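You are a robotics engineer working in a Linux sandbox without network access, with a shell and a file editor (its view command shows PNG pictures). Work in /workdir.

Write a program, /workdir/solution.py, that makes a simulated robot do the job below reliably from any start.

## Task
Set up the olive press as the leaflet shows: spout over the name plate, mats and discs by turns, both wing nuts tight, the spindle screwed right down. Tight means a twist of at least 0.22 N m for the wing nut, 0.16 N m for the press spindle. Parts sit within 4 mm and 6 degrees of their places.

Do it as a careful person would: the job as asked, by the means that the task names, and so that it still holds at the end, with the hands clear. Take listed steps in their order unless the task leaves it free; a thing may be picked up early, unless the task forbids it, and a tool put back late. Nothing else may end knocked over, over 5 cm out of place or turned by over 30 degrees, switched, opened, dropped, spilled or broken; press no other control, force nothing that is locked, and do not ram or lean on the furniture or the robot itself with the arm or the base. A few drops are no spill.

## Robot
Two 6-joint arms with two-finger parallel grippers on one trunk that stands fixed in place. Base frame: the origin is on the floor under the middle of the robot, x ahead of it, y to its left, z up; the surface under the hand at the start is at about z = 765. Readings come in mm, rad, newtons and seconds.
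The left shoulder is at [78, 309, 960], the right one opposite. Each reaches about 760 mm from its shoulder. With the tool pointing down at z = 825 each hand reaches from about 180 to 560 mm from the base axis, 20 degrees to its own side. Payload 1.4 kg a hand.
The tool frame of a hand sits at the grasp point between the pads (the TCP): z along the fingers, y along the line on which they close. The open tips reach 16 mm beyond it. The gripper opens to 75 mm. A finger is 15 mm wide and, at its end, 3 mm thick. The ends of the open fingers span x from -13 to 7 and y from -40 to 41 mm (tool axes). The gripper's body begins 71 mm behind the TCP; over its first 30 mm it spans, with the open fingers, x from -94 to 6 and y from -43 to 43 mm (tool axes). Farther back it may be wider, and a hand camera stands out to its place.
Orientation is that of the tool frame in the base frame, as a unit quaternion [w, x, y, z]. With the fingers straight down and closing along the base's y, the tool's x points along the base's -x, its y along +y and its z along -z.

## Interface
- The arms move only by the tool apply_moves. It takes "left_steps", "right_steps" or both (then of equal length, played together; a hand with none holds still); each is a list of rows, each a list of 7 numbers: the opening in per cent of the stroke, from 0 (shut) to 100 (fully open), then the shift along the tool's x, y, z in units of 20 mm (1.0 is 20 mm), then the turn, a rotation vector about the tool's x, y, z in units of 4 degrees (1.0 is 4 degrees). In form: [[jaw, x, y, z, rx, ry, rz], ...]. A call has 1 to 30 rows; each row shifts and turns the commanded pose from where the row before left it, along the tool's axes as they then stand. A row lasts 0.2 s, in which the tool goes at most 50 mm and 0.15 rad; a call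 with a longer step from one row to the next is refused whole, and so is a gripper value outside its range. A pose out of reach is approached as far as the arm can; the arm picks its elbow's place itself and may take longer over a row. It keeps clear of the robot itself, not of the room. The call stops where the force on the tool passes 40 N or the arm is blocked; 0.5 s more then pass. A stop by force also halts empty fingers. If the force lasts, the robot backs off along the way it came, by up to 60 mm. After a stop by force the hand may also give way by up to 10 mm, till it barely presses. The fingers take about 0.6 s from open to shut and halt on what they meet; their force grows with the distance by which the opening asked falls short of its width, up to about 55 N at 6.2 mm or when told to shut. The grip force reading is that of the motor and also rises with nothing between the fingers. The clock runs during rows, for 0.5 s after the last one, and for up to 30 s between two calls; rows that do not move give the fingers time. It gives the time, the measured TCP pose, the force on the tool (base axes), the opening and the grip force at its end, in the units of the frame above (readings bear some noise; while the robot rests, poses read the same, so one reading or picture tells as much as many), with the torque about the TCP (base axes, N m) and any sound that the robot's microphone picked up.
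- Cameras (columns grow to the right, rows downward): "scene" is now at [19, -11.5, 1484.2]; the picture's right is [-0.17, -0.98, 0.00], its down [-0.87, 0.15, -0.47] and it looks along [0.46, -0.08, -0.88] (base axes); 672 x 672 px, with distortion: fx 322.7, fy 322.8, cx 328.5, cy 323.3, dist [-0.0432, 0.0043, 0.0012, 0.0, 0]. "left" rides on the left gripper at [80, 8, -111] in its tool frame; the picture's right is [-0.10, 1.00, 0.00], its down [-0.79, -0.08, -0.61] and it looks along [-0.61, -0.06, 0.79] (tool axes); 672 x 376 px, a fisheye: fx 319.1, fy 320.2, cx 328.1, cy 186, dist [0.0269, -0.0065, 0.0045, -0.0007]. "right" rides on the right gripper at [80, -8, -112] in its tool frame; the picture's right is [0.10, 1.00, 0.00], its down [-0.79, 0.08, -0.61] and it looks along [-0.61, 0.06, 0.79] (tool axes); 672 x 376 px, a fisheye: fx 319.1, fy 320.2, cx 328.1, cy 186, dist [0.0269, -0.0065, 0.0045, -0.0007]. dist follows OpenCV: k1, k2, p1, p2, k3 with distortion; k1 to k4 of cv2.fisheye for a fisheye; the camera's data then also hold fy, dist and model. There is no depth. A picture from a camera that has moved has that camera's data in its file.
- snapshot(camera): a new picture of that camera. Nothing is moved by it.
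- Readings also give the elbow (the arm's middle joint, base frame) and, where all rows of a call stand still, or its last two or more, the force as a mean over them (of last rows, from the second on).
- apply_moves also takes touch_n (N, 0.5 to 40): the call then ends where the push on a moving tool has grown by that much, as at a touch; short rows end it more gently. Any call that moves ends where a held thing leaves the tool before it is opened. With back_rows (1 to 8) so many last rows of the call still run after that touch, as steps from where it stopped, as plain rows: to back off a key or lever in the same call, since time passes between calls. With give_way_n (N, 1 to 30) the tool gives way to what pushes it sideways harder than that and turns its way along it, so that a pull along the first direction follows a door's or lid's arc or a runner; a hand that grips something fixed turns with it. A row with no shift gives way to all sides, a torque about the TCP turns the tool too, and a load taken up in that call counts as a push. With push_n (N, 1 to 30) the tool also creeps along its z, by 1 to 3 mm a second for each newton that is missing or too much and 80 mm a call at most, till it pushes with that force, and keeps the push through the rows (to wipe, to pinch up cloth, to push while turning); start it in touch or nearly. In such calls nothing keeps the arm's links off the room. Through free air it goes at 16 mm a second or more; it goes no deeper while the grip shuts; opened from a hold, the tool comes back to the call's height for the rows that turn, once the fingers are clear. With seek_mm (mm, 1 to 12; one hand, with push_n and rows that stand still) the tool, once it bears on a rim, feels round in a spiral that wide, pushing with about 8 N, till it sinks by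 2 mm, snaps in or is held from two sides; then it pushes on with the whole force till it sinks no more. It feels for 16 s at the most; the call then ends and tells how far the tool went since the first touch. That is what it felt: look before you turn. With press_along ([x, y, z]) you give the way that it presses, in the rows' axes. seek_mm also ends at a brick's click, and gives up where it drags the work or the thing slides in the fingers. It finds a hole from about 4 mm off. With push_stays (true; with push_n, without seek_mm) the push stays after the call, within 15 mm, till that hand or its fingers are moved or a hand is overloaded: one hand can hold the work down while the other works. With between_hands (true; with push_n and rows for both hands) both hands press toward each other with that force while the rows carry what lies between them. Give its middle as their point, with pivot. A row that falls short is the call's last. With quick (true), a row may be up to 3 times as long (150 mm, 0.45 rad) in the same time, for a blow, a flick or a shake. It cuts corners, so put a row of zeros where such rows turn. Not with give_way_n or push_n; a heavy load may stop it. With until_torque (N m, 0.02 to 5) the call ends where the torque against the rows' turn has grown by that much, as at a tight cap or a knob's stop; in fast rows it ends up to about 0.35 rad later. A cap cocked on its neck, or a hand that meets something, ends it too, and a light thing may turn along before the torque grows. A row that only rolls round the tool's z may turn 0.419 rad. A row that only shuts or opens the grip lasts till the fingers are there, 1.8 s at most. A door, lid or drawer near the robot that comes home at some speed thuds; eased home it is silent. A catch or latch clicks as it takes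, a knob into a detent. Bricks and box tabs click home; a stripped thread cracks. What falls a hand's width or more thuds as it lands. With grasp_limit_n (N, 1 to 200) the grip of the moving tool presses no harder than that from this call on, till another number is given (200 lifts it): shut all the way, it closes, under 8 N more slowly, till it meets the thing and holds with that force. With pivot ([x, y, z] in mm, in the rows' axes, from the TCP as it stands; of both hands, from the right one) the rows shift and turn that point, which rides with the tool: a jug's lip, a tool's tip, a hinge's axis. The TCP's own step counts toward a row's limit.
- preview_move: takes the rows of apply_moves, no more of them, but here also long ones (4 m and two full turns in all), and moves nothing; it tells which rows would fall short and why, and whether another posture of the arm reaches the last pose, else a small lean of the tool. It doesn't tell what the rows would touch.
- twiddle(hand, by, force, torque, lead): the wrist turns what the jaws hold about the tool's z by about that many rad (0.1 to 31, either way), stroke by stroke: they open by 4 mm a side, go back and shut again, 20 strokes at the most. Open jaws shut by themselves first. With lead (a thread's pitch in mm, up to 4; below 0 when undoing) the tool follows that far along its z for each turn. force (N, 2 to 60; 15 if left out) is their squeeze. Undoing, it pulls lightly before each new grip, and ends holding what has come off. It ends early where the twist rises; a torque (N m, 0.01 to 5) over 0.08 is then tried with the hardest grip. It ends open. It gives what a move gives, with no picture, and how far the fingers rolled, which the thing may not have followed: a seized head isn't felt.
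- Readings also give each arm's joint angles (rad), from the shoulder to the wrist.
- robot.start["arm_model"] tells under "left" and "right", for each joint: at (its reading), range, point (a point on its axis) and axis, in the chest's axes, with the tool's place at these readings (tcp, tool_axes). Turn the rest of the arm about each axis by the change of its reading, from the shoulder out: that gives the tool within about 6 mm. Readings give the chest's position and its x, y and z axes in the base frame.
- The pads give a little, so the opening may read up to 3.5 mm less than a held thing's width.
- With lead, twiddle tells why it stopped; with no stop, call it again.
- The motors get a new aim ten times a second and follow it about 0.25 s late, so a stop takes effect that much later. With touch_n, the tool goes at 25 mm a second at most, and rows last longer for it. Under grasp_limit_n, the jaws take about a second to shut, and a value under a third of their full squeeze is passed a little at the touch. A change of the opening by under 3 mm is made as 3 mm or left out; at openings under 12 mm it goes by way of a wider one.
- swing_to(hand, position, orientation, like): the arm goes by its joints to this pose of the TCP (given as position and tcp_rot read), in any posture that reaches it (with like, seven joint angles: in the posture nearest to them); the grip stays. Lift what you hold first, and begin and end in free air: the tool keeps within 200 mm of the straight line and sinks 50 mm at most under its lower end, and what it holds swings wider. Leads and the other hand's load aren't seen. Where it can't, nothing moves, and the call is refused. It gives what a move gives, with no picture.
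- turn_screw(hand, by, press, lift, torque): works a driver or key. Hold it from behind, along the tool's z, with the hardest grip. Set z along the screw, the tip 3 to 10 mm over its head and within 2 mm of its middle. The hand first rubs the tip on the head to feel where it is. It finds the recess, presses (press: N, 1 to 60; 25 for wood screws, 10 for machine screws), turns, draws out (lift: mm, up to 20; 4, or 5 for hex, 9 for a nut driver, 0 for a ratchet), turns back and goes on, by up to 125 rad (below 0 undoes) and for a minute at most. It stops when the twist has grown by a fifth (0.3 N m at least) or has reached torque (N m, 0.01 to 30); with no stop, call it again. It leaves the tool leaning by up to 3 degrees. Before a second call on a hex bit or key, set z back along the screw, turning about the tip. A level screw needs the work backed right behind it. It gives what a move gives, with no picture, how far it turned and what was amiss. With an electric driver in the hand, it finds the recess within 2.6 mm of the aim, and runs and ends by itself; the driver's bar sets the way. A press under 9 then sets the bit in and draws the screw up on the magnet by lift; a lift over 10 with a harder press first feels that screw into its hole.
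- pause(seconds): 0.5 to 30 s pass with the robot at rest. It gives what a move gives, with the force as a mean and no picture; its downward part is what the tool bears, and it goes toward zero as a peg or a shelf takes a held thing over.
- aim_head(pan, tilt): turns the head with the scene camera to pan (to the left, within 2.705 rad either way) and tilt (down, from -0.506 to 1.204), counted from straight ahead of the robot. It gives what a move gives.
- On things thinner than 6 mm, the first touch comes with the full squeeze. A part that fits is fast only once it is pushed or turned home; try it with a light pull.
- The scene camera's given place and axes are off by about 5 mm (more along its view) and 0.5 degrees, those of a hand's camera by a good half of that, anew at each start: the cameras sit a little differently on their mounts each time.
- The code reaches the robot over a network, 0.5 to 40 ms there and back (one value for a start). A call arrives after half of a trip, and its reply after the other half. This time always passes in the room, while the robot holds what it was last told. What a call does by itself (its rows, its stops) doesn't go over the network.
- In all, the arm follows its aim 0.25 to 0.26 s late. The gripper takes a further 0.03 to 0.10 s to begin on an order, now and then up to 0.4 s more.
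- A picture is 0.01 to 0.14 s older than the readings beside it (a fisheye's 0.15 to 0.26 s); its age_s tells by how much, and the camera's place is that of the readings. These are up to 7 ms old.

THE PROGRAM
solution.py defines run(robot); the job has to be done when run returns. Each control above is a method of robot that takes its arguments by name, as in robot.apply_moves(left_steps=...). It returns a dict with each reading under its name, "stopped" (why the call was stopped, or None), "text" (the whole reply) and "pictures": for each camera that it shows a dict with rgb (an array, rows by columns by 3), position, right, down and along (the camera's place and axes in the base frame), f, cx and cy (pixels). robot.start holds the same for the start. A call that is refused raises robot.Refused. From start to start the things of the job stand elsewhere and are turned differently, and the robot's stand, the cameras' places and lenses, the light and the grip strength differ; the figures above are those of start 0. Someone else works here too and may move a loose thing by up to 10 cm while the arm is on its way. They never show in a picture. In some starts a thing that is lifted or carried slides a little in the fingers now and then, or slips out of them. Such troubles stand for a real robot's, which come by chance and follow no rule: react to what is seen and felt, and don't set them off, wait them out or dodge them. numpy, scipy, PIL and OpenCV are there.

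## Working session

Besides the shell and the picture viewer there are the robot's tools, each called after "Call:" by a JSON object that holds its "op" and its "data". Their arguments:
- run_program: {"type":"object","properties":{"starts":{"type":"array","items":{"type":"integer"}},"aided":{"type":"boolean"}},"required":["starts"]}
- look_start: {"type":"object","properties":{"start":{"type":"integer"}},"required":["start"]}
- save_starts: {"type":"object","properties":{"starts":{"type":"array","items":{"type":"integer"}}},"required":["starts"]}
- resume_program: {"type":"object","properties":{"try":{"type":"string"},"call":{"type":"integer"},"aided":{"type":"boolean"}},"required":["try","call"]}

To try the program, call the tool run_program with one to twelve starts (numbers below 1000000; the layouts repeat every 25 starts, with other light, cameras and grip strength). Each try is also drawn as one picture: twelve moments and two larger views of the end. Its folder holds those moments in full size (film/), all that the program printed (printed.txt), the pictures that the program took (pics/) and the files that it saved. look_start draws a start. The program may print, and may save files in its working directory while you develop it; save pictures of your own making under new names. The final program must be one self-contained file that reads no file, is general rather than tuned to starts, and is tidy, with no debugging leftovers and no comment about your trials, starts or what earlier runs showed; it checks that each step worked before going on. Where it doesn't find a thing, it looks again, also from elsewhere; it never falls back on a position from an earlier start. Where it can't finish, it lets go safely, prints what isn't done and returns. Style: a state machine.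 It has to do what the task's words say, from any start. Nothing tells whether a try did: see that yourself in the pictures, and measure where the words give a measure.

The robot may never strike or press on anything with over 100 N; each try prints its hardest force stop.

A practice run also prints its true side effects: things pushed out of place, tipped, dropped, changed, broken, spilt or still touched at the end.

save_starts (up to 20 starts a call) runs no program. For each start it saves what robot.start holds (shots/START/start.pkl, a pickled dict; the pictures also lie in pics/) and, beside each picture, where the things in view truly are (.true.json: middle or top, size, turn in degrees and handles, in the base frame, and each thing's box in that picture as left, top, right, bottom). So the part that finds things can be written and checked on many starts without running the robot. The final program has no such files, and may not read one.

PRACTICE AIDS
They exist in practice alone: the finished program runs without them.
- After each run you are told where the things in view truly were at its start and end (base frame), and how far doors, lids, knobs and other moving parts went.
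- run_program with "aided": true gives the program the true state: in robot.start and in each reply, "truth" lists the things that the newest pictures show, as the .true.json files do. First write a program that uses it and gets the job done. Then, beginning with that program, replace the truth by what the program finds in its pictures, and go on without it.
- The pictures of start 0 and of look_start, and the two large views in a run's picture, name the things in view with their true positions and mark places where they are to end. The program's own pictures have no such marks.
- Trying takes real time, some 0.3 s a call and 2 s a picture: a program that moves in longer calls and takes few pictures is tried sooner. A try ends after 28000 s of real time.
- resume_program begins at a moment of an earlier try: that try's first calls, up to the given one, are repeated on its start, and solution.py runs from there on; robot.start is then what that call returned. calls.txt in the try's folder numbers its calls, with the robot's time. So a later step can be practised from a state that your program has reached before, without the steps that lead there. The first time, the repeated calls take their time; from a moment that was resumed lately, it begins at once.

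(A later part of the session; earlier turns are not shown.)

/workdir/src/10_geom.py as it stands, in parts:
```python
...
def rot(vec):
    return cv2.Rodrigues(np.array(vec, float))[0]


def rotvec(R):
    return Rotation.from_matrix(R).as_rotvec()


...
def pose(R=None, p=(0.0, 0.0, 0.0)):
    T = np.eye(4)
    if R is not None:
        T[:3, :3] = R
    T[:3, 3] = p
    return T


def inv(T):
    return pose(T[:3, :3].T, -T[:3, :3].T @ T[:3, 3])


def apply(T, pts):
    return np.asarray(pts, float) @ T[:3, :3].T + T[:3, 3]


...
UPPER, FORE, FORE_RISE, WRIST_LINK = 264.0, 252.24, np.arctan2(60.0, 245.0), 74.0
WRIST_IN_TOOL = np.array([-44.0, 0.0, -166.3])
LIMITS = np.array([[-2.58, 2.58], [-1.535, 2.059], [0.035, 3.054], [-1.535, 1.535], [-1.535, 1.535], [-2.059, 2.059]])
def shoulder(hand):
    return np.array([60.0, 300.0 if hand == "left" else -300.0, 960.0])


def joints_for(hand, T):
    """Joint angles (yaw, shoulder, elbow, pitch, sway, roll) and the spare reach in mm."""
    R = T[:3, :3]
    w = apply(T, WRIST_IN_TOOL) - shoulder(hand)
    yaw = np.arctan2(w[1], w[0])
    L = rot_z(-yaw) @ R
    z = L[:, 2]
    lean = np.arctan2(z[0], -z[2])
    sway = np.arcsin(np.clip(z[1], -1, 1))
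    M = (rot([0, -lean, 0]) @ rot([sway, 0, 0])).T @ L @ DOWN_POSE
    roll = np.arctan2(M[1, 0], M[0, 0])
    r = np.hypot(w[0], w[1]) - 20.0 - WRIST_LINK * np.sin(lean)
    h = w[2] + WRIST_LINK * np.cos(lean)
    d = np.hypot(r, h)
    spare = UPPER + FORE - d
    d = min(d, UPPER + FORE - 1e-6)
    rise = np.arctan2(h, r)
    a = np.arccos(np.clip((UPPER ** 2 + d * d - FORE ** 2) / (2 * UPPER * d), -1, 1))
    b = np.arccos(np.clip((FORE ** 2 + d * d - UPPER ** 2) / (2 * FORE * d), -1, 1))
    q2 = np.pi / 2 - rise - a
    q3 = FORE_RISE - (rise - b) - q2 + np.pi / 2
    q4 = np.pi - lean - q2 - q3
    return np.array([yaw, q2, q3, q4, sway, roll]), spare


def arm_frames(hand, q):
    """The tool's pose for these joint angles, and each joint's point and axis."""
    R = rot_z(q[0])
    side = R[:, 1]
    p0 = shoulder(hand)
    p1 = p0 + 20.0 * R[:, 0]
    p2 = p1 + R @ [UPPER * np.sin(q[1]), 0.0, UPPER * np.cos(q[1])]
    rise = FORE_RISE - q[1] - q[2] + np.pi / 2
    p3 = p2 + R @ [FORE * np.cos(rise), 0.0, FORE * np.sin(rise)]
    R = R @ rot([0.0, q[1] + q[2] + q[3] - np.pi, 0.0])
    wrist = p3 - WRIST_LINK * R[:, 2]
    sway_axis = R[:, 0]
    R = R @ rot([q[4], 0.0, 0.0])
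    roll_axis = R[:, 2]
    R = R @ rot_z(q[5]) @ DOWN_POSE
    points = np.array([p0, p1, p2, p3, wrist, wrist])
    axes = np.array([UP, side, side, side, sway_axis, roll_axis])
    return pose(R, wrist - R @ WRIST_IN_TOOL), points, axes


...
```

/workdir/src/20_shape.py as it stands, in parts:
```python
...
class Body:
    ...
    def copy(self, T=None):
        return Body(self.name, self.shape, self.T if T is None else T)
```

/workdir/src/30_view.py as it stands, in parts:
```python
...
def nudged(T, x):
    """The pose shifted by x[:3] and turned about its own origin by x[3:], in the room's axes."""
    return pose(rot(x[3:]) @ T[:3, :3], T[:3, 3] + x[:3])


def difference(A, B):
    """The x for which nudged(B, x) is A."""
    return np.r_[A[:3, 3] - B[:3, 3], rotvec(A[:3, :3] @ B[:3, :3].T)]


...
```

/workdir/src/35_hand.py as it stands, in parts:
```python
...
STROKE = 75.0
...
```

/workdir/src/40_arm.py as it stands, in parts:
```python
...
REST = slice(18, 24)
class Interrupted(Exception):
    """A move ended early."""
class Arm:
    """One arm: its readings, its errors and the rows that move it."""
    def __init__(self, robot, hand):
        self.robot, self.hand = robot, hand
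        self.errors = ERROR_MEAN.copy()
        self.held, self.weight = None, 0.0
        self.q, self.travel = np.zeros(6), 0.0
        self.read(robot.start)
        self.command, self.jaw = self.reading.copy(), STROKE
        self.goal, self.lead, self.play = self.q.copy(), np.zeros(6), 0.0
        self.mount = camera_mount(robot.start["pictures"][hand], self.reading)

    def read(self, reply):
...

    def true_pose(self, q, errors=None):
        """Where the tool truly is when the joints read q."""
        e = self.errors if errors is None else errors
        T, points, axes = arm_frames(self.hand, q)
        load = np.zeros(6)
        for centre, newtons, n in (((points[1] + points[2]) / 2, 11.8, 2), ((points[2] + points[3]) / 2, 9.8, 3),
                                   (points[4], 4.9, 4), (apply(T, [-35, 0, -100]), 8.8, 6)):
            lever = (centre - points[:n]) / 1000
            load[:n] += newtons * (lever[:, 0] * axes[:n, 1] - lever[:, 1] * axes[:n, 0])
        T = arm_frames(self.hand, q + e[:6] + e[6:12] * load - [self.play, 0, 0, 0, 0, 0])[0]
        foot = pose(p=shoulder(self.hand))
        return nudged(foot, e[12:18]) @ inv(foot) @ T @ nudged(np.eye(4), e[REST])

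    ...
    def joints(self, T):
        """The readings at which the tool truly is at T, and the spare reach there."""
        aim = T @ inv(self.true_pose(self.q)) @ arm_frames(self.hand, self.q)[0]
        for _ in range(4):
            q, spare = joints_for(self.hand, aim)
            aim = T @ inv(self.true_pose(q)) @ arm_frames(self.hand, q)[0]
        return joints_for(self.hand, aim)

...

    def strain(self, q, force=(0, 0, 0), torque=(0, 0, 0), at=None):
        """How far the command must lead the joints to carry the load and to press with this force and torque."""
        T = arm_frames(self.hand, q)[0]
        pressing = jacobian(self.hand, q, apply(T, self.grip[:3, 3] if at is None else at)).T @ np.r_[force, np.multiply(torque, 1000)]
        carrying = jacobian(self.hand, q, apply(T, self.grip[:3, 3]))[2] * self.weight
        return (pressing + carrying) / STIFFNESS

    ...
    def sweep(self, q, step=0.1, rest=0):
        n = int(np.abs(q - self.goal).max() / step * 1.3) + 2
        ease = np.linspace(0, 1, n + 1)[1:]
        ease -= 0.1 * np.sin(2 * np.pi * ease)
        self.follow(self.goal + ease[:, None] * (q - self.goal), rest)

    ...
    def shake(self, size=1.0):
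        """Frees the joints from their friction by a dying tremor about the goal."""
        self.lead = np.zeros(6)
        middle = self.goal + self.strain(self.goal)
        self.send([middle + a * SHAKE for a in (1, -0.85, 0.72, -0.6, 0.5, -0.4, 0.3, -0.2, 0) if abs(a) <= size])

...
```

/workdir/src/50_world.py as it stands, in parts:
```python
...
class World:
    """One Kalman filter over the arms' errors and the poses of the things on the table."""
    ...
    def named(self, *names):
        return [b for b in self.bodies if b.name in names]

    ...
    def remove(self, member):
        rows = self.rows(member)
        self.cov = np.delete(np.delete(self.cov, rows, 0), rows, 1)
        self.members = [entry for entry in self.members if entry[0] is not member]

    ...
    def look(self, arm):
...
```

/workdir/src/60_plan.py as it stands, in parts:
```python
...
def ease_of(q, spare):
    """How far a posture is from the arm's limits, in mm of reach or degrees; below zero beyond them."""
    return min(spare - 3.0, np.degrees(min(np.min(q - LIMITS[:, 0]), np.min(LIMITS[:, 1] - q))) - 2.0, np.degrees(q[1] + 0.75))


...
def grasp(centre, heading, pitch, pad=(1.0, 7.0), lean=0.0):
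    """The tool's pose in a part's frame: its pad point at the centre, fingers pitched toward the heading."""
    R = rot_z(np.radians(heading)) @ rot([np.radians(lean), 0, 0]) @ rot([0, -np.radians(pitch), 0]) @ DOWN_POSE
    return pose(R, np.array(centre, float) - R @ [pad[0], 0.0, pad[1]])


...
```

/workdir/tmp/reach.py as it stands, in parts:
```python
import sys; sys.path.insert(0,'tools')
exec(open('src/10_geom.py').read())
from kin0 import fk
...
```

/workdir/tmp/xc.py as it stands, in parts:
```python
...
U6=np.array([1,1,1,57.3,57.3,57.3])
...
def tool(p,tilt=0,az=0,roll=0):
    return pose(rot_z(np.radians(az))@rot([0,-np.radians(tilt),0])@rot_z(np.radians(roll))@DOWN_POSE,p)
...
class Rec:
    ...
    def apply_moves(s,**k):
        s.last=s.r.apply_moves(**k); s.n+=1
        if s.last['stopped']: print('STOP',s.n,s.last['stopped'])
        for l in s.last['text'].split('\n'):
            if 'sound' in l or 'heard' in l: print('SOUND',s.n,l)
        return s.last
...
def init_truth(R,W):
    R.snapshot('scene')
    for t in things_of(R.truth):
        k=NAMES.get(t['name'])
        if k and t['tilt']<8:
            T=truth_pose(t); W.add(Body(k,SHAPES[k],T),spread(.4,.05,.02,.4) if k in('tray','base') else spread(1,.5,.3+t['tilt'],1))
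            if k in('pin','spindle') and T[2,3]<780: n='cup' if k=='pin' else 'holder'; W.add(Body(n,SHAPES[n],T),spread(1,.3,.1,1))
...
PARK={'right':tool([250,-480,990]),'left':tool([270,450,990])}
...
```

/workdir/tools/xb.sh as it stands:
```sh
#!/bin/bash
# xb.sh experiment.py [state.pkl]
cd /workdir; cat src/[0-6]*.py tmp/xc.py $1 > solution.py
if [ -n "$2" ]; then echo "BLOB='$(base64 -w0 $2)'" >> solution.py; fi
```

```bash
cd /workdir && cat runs/016*/log.txt | cut -c1-220
```

```text
-81.26805006248821
[1] at spindle [-0.44 -0.45  1.83 -0.03  0.1  -0.03] 41.6
 closed 23.2 26.6 [-0.89 -0.42  1.38 -0.02  0.18  0.01]
 lifted [ 8.36 -0.47 -3.11 -0.15 -1.92 -0.07] 23.2 weight 2.560974717626369
[2]  held spindle (0.46, 85) moved [-0.46  0.83 -0.59  0.69  0.01 -1.28] at [ 541.72 -249.93  796.84] tilt 2.5 yaw -82.2 ([540.0, -251.0, 829.0], -81.0, 2, [797.0, 860.0])
[3]  held spindle (0.52, 85) moved [ 0.1  -1.45 -0.62  0.17  0.47  0.38] at [510.19 -58.69 923.88] tilt 0.5 yaw -110.6 ([511.0, -60.0, 956.0], -110.0, 1, [925.0, 988.0])
[4]  held spindle (0.54, 32) moved [ 0.23  0.09  0.18 -0.05 -0.03 -0.01] at [510.42 -58.6  924.07] tilt 0.5 yaw -110.6 ([511.0, -60.0, 956.0], -110.0, 1, [925.0, 988.0])
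calls 31
153 [ -0.57  -0.38 150.67] 23.2 ([509.0, -60.0, 948.0], -110.0, 1, [916.0, 980.0])
150 [  1.83  -0.9  150.23] 23.2 ([511.0, -60.0, 947.0], -111.0, 2, [915.0, 978.0])
147 [  1.06  -1.75 145.85] 23.0 ([511.0, -60.0, 943.0], -115.0, 0, [912.0, 973.0])
144 [  1.48  -0.79 146.56] 23.0 ([511.0, -60.0, 943.0], -116.0, 0, [912.0, 973.0])
141 [  1.27  -0.45 146.31] 23.0 ([511.0, -60.0, 943.0], -116.0, 0, [912.0, 973.0])
60 [  0.67  -0.95 145.76] 0.11 ([511.0, -60.0, 943.0], -125.0, 0, [912.0, 973.0])
50 [  0.8   -2.06 145.52] 0.07 ([511.0, -60.0, 942.0], -135.0, 0, [912.0, 973.0])
40 [  0.53  -1.93 145.39] 0.13 ([511.0, -60.0, 942.0], -145.0, 0, [912.0, 973.0])
30 [  0.25  -1.46 146.42] 0.13 ([511.0, -60.0, 942.0], -155.0, 0, [912.0, 973.0])
20 [ -0.17  -1.24 146.23] 0.07 ([511.0, -60.0, 942.0], -165.0, 0, [911.0, 972.0])
10 [ -0.22  -0.73 145.12] 0.11 ([511.0, -60.0, 942.0], -176.0, 0, [911.0, 972.0])
0 [ -0.17  -1.15 145.21] 0.07 ([511.0, -60.0, 942.0], 174.0, 0, [911.0, 972.0])
-10 [ -0.07  -1.15 145.05] 0.05 ([511.0, -60.0, 942.0], 164.0, 0, [911.0, 972.0])
-20 [ -0.59  -0.11 144.37] 0.06 ([511.0, -60.0, 941.0], 154.0, 0, [911.0, 972.0])
[19] put spindle [ -1.83   0.07 145.93] tilt 0.7 ([511.0, -60.0, 941.0], 154.0, 0, [911.0, 972.0])
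calls 68
```

```bash
cd /workdir && cat > tmp/x17.py <<'E'
def main(R):
    r=Arm(R,'right'); l=Arm(R,'left'); l.sweep(l.joints(PARK['left'])[0],rest=1)
    def T_(p,hd,pi,ln=0): return grasp(p,hd,pi,lean=ln)
    P=[([400,-300,950],0,10),([400,-300,950],60,10),([400,-300,950],90,10),([400,-300,950],105,10),([400,-300,950],115,10),([400,-300,950],-90,10),([400,-300,950],-105,10),([400,-300,950],-115,10),
       ([531,-280,900],99,38),([531,-280,920],99,38),([545,-280,920],90,38),([555,-280,920],90,38),([500,-280,920],90,60),([500,-280,920],90,75),([500,-300,920],0,20),([540,-300,920],0,20),([565,-300,920],0,20),([580,-300,920],0,20),([588,-300,920],0,20),
       ([560,-300,960],0,60),([560,-300,960],0,90),([560,-300,980],0,100),([560,-300,960],90,0,45),([560,-300,960],90,0,-45),([260,-300,900],0,0),([230,-300,880],90,0),([200,-300,880],0,-10),([400,-300,950],0,10)]
    for a in P:
        q,spare=joints_for('right',T_(*a))
        if spare<0 or np.any(q<LIMITS[:,0]) or np.any(q>LIMITS[:,1]): print(a,'skip',spare,np.degrees(q)); continue
        r.sweep(q,rest=1); r.shake()
        print(a,'spare %.0f'%spare,np.degrees(q).round(),'dq',np.degrees(r.q-q),'dT',difference(r.reading,T_(*a))*U6)
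        t=[x for x in R.last['text'].split('\n') if not x.startswith(('left_','right_','clock','chest','head'))]
        print('    ',t)
E
tools/xb.sh tmp/x17.py
```

```text
(no output)
```

Call:
{"op": "run_program", "data": {"starts": [10], "aided": true}}

```text
start 10: the program ran to its end; ended at 122 s after 44 calls; force stops 0; side effects: none; picture: runs/017_start10/film.png
truly, at the start (base frame, mm): olive press base middle [511.0, -60.0, 846.0], turned -90.0 degrees; oil pan middle [336.0, 235.0, 783.0], turned -24.0 degrees; centre pin middle [327.0, 129.0, 809.0], turned -94.0 degrees; steel disc middle [517.0, 122.0, 787.0], turned -94.0 degrees; filled olive mat middle [417.0, 128.0, 791.0], turned -94.0 degrees; steel disc middle [434.0, 227.0, 787.0], turned -94.0 degrees; filled olive mat middle [529.0, 221.0, 791.0], turned -94.0 degrees; filled olive mat middle [426.0, -238.0, 791.0], turned -91.0 degrees; cross beam middle [340.0, -330.0, 791.0], turned -81.0 degrees; pressing block middle [529.0, -357.0, 786.0], turned -91.0 degrees; wing nut middle [415.0, -316.0, 784.0], turned -21.0 degrees; wing nut middle [419.0, -397.0, 784.0], turned -126.0 degrees; press spindle middle [531.0, -250.0, 803.0], turned -81.0 degrees; press part tray middle [430.0, -308.0, 780.0], turned -91.0 degrees; press part tray middle [427.0, 193.0, 778.0], turned -94.0 degrees; wire napkin holder middle [630.0, 545.0, 811.0], turned 166.0 degrees
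truly, at the end (base frame, mm): olive press base middle [511.0, -60.0, 846.0], turned -90.0 degrees; oil pan middle [336.0, 235.0, 783.0], turned -24.0 degrees; centre pin middle [327.0, 129.0, 809.0], turned -94.0 degrees; steel disc middle [517.0, 122.0, 787.0], turned -94.0 degrees; filled olive mat middle [417.0, 128.0, 791.0], turned -94.0 degrees; steel disc middle [434.0, 227.0, 787.0], turned -94.0 degrees; filled olive mat middle [529.0, 221.0, 791.0], turned -94.0 degrees; filled olive mat middle [426.0, -238.0, 791.0], turned -91.0 degrees; cross beam middle [340.0, -330.0, 791.0], turned -81.0 degrees; pressing block middle [529.0, -357.0, 786.0], turned -91.0 degrees; wing nut middle [415.0, -316.0, 784.0], turned -21.0 degrees; wing nut middle [419.0, -397.0, 784.0], turned -126.0 degrees; press spindle middle [531.0, -250.0, 803.0], turned -81.0 degrees; press part tray middle [430.0, -308.0, 780.0], turned -91.0 degrees; press part tray middle [427.0, 193.0, 778.0], turned -94.0 degrees; wire napkin holder middle [630.0, 545.0, 811.0], turned 166.0 degrees
```

```bash
cd /workdir && cat runs/017*/log.txt | cut -c1-260 | uniq | awk '!(seen[$0]++)'
```

```text
([400, -300, 950], 0, 10) spare 114 [ 0. 15. 92. 63.  0.  0.] dq [ 0.   -0.08  0.14 -0.13 -0.01  0.11] dT [-0.37 -0.1  -0.47 -0.01  0.13  0.11]
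     ["right joints allow a turn about the tool's z of: [2.094, -2.094]"]
([400, -300, 950], 60, 10) spare 115 [ 2. 15. 92. 68.  8. 58.] dq [-0.03  0.08  0.05  0.02 -0.05  0.12] dT [-0.38 -0.1  -0.67 -0.05  0.16  0.14]
     ["right joints allow a turn about the tool's z of: [3.142, -1.047]"]
([400, -300, 950], 90, 10) spare 115 [ 2. 15. 92. 73. 10. 88.] dq [ 0.01  0.12 -0.13  0.17 -0.09 -0.08] dT [ 0.1   0.03  0.13 -0.1   0.17 -0.07]
     ["right joints allow a turn about the tool's z of: [3.665, -0.349]"]
([400, -300, 950], 105, 10) spare 115 [  2.  15.  92.  76.  10. 103.] dq [-0.05 -0.1   0.23 -0.15  0.03 -0.06] dT [-0.56  0.12 -0.37 -0.02 -0.   -0.07]
     ["right joints allow a turn about the tool's z of: [4.014, -0.175]"]
([400, -300, 950], 115, 10) spare 115 [  2.  15.  92.  77.   9. 113.] dq [ 0.08 -0.   -0.02 -0.08  0.12  0.11] dT [ 0.4   0.81  0.33  0.03 -0.23  0.15]
     ["right joints allow a turn about the tool's z of: [4.189, 0.0]"]
([400, -300, 950], -90, 10) spare 115 [ -2.  15.  92.  73. -10. -88.] dq [-0.01  0.12 -0.08  0.05  0.01  0.19] dT [ 0.   -0.13 -0.37  0.02  0.1   0.24]
     ["right joints allow a turn about the tool's z of: [0.524, -3.665]"]
([400, -300, 950], -105, 10) spare 115 [  -2.   15.   92.   76.  -10. -103.] dq [-0.18  0.07  0.06  0.03 -0.05  0.18] dT [-0.66 -1.22 -0.37  0.03  0.15 -0.03]
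     ["right joints allow a turn about the tool's z of: [0.175, -4.014]"]
([400, -300, 950], -115, 10) spare 115 [  -2.   15.   92.   77.   -9. -113.] dq [ 0.03 -0.   -0.02  0.09  0.09  0.12] dT [-0.5   0.39 -0.07  0.09  0.26  0.06]
     ["right joints allow a turn about the tool's z of: [0.0, -4.189]"]
([531, -280, 900], 99, 38) skip 5.277034293742133 [ -5.96  61.74  30.16  99.5   36.5  108.73]
([531, -280, 920], 99, 38) skip -1.983300934704289 [ -5.96  67.68  13.77 109.96  36.5  108.73]
([545, -280, 920], 90, 38) skip 2.769160896929179 [-6.03 61.51 25.64 97.54 37.75 97.64]
([555, -280, 920], 90, 38) skip -6.313813853622264 [ -5.91  67.73  13.77 103.1   37.76  97.48]
([500, -280, 920], 90, 60) skip 30.071660026314078 [-13.74  52.33  53.08  96.95  57.27 116.06]
([500, -280, 920], 90, 75) skip 11.393328843257962 [-17.15  67.01  37.89 122.83  67.37 140.01]
([500, -300, 920], 0, 20) spare 85 [ 0. 29. 81. 51.  0.  0.] dq [ 0.11  0.22 -0.33  0.19 -0.13 -0.  ] dT [ 0.85  0.    0.18 -0.13  0.08  0.09]
([540, -300, 920], 0, 20) spare 50 [ 0. 39. 64. 57.  0.  0.] dq [ 0.    0.49 -0.65  0.41 -0.01  0.11] dT [ 1.05 -0.1  -0.12 -0.13  0.08  0.09]
([565, -300, 920], 0, 20) spare 27 [ 0. 47. 51. 62.  0.  0.] dq [ 0.    0.31 -0.94  0.54  0.1   0.11] dT [ 0.65 -0.3   1.58  0.09 -0.04  0.13]
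([580, -300, 920], 0, 20) spare 14 [ 0. 53. 40. 67.  0.  0.] dq [ 0.11  0.28 -0.64  0.32  0.1   0.11] dT [ 0.55  0.8  -0.02  0.09 -0.04  0.13]
([588, -300, 920], 0, 20) spare 6 [ 0. 57. 32. 71.  0.  0.] dq [ 0.    0.37 -1.19  0.55  0.1  -0.  ] dT [ 0.85  0.6   1.28  0.11 -0.15  0.02]
([560, -300, 960], 0, 60) spare 185 [  0.  12. 114.  -6.   0.   0.] dq [ 0.    0.08 -0.24 -0.04  0.22 -0.  ] dT [ 1.06  0.    0.73  0.1  -0.1   0.06]
([560, -300, 960], 0, 90) spare 279 [  0.  19. 139. -68.   0.   0.] dq [-0.11  0.14 -0.33  0.43  0.1   0.11] dT [ 1.2  -0.4  -0.6  -0.08  0.16 -0.08]
     ["right joints allow a turn about the tool's z of: [1.92, -1.92]"]
([560, -300, 980], 0, 100) spare 287 [  0.  24. 141. -85.   0.   0.] dq [ 0.   -0.18 -0.22  0.39 -0.01  0.11] dT [ 0.57 -0.4   0.83 -0.07  0.02 -0.09]
     ["right joints allow a turn about the tool's z of: [0.873, -0.873]"]
([560, -300, 960], 90, 0, 45) skip -163.09377449420253 [  4.13  75.07  13.77 136.08   2.92  87.07]
([560, -300, 960], 90, 0, -45) spare 162 [  7.  15. 107.  13.  -5.  85.] dq [-0.1   0.21 -0.44  0.19  0.09  0.02] dT [ 1.15 -0.4   0.65  0.07 -0.    0.03]
     ["right joints allow a turn about the tool's z of: [3.665, -0.524]"]
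([260, -300, 900], 0, 0) spare 223 [  0.  -3. 125.  59.   0.   0.] dq [-0.17  0.26 -0.32  0.14 -0.01  0.29] dT [ 0.6  -0.7   0.3   0.    0.11  0.11]
([230, -300, 880], 90, 0) spare 288 [ 15. -18. 141.  57.   0.  75.] dq [-0.5   0.02 -0.24  0.24 -0.01  0.63] dT [ 0.7  -1.5   0.7   0.    0.16  0.16]
     ["right joints allow a turn about the tool's z of: [3.84, -0.698]"]
([200, -300, 880], 0, -10) spare 257 [  0.  -5. 134.  61.   0.   0.] dq [-0.29  0.14 -0.31  0.28 -0.13  0.4 ] dT [ 0.8  -1.4   0.68  0.01 -0.02  0.11]
([400, -300, 950], 0, 10) spare 114 [ 0. 15. 92. 63.  0.  0.] dq [-0.17  0.15 -0.32  0.27  0.1   0.29] dT [ 0.43 -1.4   1.03 -0.01  0.02  0.11]
```

```bash
cd /workdir && cat > tmp/x18.py <<'E'
def main(R):
    r=Arm(R,'right')
    q,_=joints_for('right',grasp([400,-300,950],20,10)); r.sweep(q,rest=1); r.shake(); r.shake()
    def test(name,rows,calls):
        T=r.reading.copy()
        for _ in range(calls): R.apply_moves(right_steps=rows)
        r.shake(); r.shake(); D=inv(T)@r.reading
        print(name,'want',np.sum(rows,0)[1:]*calls*[20,20,20,4,4,4],'got',D[:3,3],np.degrees(rotvec(D[:3,:3])))
    test('row .004',[[100,.004,-.004,.004,0,0,0]]*30,2)
    test('row .0004',[[100,-.0004,.0004,-.0004,0,0,0]]*30,12)
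    test('call .002',[[100,.0015,0,0,0,0,0]],80)
    test('rrow .004',[[100,0,0,0,.004,.004,.004]]*30,4)
    test('rcall .008',[[100,0,0,0,0,0,.008]],60)
    p=R.preview_move(right_steps=[[100,0,0,0,0,0,0]]); print({k:v for k,v in p.items() if k!='pictures'})
    p=R.preview_move(right_steps=[[100,-20,0,0,0,0,0]]); print(p['text'])
E
tools/xb.sh tmp/x18.py
```

```text
(no output)
```

Call:
{"op": "run_program", "data": {"starts": [10], "aided": true}}

```text
start 10: the program ran to its end; ended at 253 s after 173 calls; force stops 0; side effects: none; picture: runs/018_start10/film.png
truly, at the start (base frame, mm): olive press base middle [511.0, -60.0, 846.0], turned -90.0 degrees; oil pan middle [336.0, 235.0, 783.0], turned -24.0 degrees; centre pin middle [327.0, 129.0, 809.0], turned -94.0 degrees; steel disc middle [517.0, 122.0, 787.0], turned -94.0 degrees; filled olive mat middle [417.0, 128.0, 791.0], turned -94.0 degrees; steel disc middle [434.0, 227.0, 787.0], turned -94.0 degrees; filled olive mat middle [529.0, 221.0, 791.0], turned -94.0 degrees; filled olive mat middle [426.0, -238.0, 791.0], turned -91.0 degrees; cross beam middle [340.0, -330.0, 791.0], turned -81.0 degrees; pressing block middle [529.0, -357.0, 786.0], turned -91.0 degrees; wing nut middle [415.0, -316.0, 784.0], turned -21.0 degrees; wing nut middle [419.0, -397.0, 784.0], turned -126.0 degrees; press spindle middle [531.0, -250.0, 803.0], turned -81.0 degrees; press part tray middle [430.0, -308.0, 780.0], turned -91.0 degrees; press part tray middle [427.0, 193.0, 778.0], turned -94.0 degrees; wire napkin holder middle [630.0, 545.0, 811.0], turned 166.0 degrees
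truly, at the end (base frame, mm): olive press base middle [511.0, -60.0, 846.0], turned -90.0 degrees; oil pan middle [336.0, 235.0, 783.0], turned -24.0 degrees; centre pin middle [327.0, 129.0, 809.0], turned -94.0 degrees; steel disc middle [517.0, 122.0, 787.0], turned -94.0 degrees; filled olive mat middle [417.0, 128.0, 791.0], turned -94.0 degrees; steel disc middle [434.0, 227.0, 787.0], turned -94.0 degrees; filled olive mat middle [529.0, 221.0, 791.0], turned -94.0 degrees; filled olive mat middle [426.0, -238.0, 791.0], turned -91.0 degrees; cross beam middle [340.0, -330.0, 791.0], turned -81.0 degrees; pressing block middle [529.0, -357.0, 786.0], turned -91.0 degrees; wing nut middle [415.0, -316.0, 784.0], turned -21.0 degrees; wing nut middle [419.0, -397.0, 784.0], turned -126.0 degrees; press spindle middle [531.0, -250.0, 803.0], turned -81.0 degrees; press part tray middle [430.0, -308.0, 780.0], turned -91.0 degrees; press part tray middle [427.0, 193.0, 778.0], turned -94.0 degrees; olive press leaflet middle [726.0, -42.0, 898.0], turned -93.0 degrees
```

```bash
cd /workdir && cat runs/018*/log.txt | cut -c1-900
```

```text
row .004 want [ 4.8 -4.8  4.8  0.   0.   0. ] got [ 6.04 -5.79  6.78] [-0.19 -0.26  0.02]
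row .0004 want [-2.88  2.88 -2.88  0.    0.    0.  ] got [-0.21  0.53  0.54] [-0.15  0.2   0.01]
call .002 want [2.4 0.  0.  0.  0.  0. ] got [ 0.18 -0.56 -0.14] [-0.02  0.11  0.  ]
rrow .004 want [0.   0.   0.   1.92 1.92 1.92] got [-0.6   0.49  0.71] [2.29 2.11 2.4 ]
rcall .008 want [0.   0.   0.   0.   0.   1.92] got [ 0.68 -0.62 -0.28] [0.08 0.25 1.73]
{'stopped': None, 'text': 'every row is in reach', 'every row is in reach': '', 'truth': [{'name': 'olive press base', 'centre': [511.0, -60.0, 846.0], 'size': [210.0, 120.0, 162.0], 'yaw': -90.0, 'tilt': 0, 'foot_top_z': [765.0, 927.0]}, {'name': 'oil pan', 'centre': [336.0, 235.0, 783.0], 'size': [94.0, 124.0, 21.0], 'yaw': -24.0, 'tilt': 0, 'foot_top_z': [773.0, 794.0]}, {'name': 'centre pin', 'centre': [327.0, 129.0, 809.0], 'size': [12.0, 12.0, 72.0], 'yaw': -94.0, 'tilt': 0, 'foot_top_z': [773.0, 845.0]}, {'name': 'steel disc', 'centre': [517.0, 122.0, 787.0], 'size': [60.0, 57.0, 5.0], 'yaw': -94.0, 'tilt': 0, 'foot_top_z': [785.0, 790.0]}, {'name': 'filled olive mat', 'centre': [417.0, 128.0, 791.0], 'size': [60.0, 57.0, 13.0], 'yaw': -94.0, 'tilt': 0, 'foot_top_z': [785.0, 798.0]}, {'name': 'steel disc', 'centre': [434.0, 227.0, 787.0], 'size': [60.0, 57.0, 5.0], 'yaw': -94.0, '
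right hand would fall short: row 1 (row 1: joint 4 at its end (1 is at the shoulder); short by 277.0 mm and 0.0 rad; no clear posture reaches the last pose from here)
```

```bash
cd /workdir && python3 - <<'E'
import re
s=open('src/10_geom.py').read()
a=s.index('def joints_for'); b=s.index('def arm_frames')
s=s[:a]+'''def joints_for(hand, T):
    """Joint angles (yaw, shoulder, elbow, pitch, sway, roll) and the spare reach in mm, for one pose or many."""
    wx, wy, wz = np.moveaxis(T[..., :3, :3] @ WRIST_IN_TOOL + T[..., :3, 3] - shoulder(hand), -1, 0)
    yaw = np.arctan2(wy, wx)
    c, s = np.cos(yaw)[..., None], np.sin(yaw)[..., None]
    ahead, aside = c * T[..., 0, :3] + s * T[..., 1, :3], c * T[..., 1, :3] - s * T[..., 0, :3]
    lean = np.arctan2(ahead[..., 2], -T[..., 2, 2])
    sway, roll = np.arcsin(np.clip(aside[..., 2], -1, 1)), np.arctan2(-aside[..., 0], aside[..., 1])
    r, h = np.hypot(wx, wy) - 20.0 - WRIST_LINK * np.sin(lean), wz + WRIST_LINK * np.cos(lean)
    d, rise = np.hypot(r, h), np.arctan2(h, r)
    a = np.arccos(np.clip((UPPER ** 2 + d * d - FORE ** 2) / (2 * UPPER * d), -1, 1))
    b = np.arccos(np.clip((FORE ** 2 + d * d - UPPER ** 2) / (2 * FORE * d), -1, 1))
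    lift, elbow = np.pi / 2 - rise - a, FORE_RISE + a + b
    return np.stack([yaw, lift, elbow, np.pi - lean - lift - elbow, sway, roll], -1), UPPER + FORE - d


'''+s[b:]
open('src/10_geom.py','w').write(s)
s=open('src/40_arm.py').read()
a=s.index('    def true_pose'); b=s.index('    def strain')
s=s[:a]+'''    def bend(self, q, errors):
        """By how much the joints truly stand off their readings."""
        T, points, axes = arm_frames(self.hand, q)
        load = np.zeros(6)
        for centre, newtons, n in (((points[1] + points[2]) / 2, 11.8, 2), ((points[2] + points[3]) / 2, 9.8, 3),
                                   (points[4], 4.9, 4), (apply(T, [-35, 0, -100]), 8.8, 6)):
            lever = (centre - points[:n]) / 1000
            load[:n] += newtons * (lever[:, 0] * axes[:n, 1] - lever[:, 1] * axes[:n, 0])
        return errors[:6] + errors[6:12] * load - [self.play, 0, 0, 0, 0, 0]

    def footing(self, errors):
        foot = pose(p=shoulder(self.hand))
        return nudged(foot, errors[12:18]) @ inv(foot)

    def true_pose(self, q, errors=None):
        """Where the tool truly is when the joints read q."""
        e = self.errors if errors is None else errors
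        return self.footing(e) @ arm_frames(self.hand, q + self.bend(q, e))[0] @ nudged(np.eye(4), e[REST])

    @property
    def T(self):
        key = (self.q.tobytes(), self.errors.tobytes(), self.play)
        if key != self.known[0]:
            self.known = (key, self.true_pose(self.q))
        return self.known[1]

    @property
    def grip(self):
        return self.held.local if self.held else np.eye(4)

    def joints(self, T):
        """The readings at which the tool truly is at T, and the spare reach there; rougher for many poses at once."""
        true, spare = joints_for(self.hand, inv(self.footing(self.errors)) @ T @ inv(nudged(np.eye(4), self.errors[REST])))
        q = true - self.errors[:6]
        for _ in range(2 if T.ndim == 2 else 0):
            q = true - self.bend(q, self.errors)
        return q, spare

    def send(self, postures, jaws=None, **options):
        """Commands these joint angles, one row each."""
        rows, ends = [], []
        for i, q in enumerate(postures):
            T = arm_frames(self.hand, np.clip(q, LIMITS[:, 0] + 0.01, LIMITS[:, 1] - 0.01))[0]
            self.jaw = self.jaw if jaws is None else float(np.clip(jaws[i], 0, STROKE))
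            at = before = ends[-1] if ends else self.command
            step = difference(T, before)
            n = int(max(np.linalg.norm(step[:3]) / 48, np.linalg.norm(step[3:]) / 0.145)) + 1
            for k in range(n):
                D = inv(at) @ nudged(before, step * (k + 1) / n)
                shift, turn = D[:3, 3].round(1), np.degrees(rotvec(D[:3, :3])).round(2)
                at = at @ pose(rot(np.radians(turn)), shift)
                ends.append(at)
                rows.append([100 * self.jaw / STROKE, *(shift / 20).tolist(), *(turn / 4).tolist()])
        for i in range(0, len(rows), 30):
            reply = self.robot.apply_moves(**{self.hand + "_steps": rows[i:i + 30]}, **options)
            self.read(reply)
            self.command = self.reading.copy() if reply["stopped"] else ends[i:i + 30][-1]
            self.play = np.radians(0.1) * np.tanh((joints_for(self.hand, self.command)[0][0] - self.q[0]) / 0.002)
            if reply["stopped"]:
                self.goal, self.lead = self.q.copy(), np.zeros(6)
                raise Interrupted(reply["stopped"])

'''+s[b:]
s=s.replace("self.q, self.travel = np.zeros(6), 0.0","self.q, self.travel, self.known = np.zeros(6), 0.0, (None, None)")
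open('src/40_arm.py','w').write(s)
E
cat > tmp/x19.py <<'E'
def main(R):
    A={h:Arm(R,h) for h in('right','left')}; W=World(A.values()); r,l=A['right'],A['left']
    go=lambda a,T:a.sweep(a.joints(T)[0],rest=1)
    go(r,PARK['right']); go(l,PARK['left']); init_truth(R,W)
    for b in W.bodies:
        if b.name not in('tray','base'): W.remove(b)
    for a,s in((r,-1),(l,1)):
        c=max(W.named('tray'),key=lambda b:s*b.p[1]).p
        for dx,dy,z,t in((-170,30,940,0),(-30,80,930,0),(70,-30,960,20)):
            p=np.array([c[0]+dx,c[1]+s*dy,z]); T=tool(p,t,-s*(15 if dx==-30 else 0)); print(ease_of(*a.joints(T))); go(a,T); look(R,W,a)
        a.shake(); print(np.degrees(a.q-a.goal))
        go(a,PARK[a.hand])
    pickle.dump(R.start,open('start.pkl','wb'))
E
tools/xb.sh tmp/x19.py
```

```text
(no output)
```

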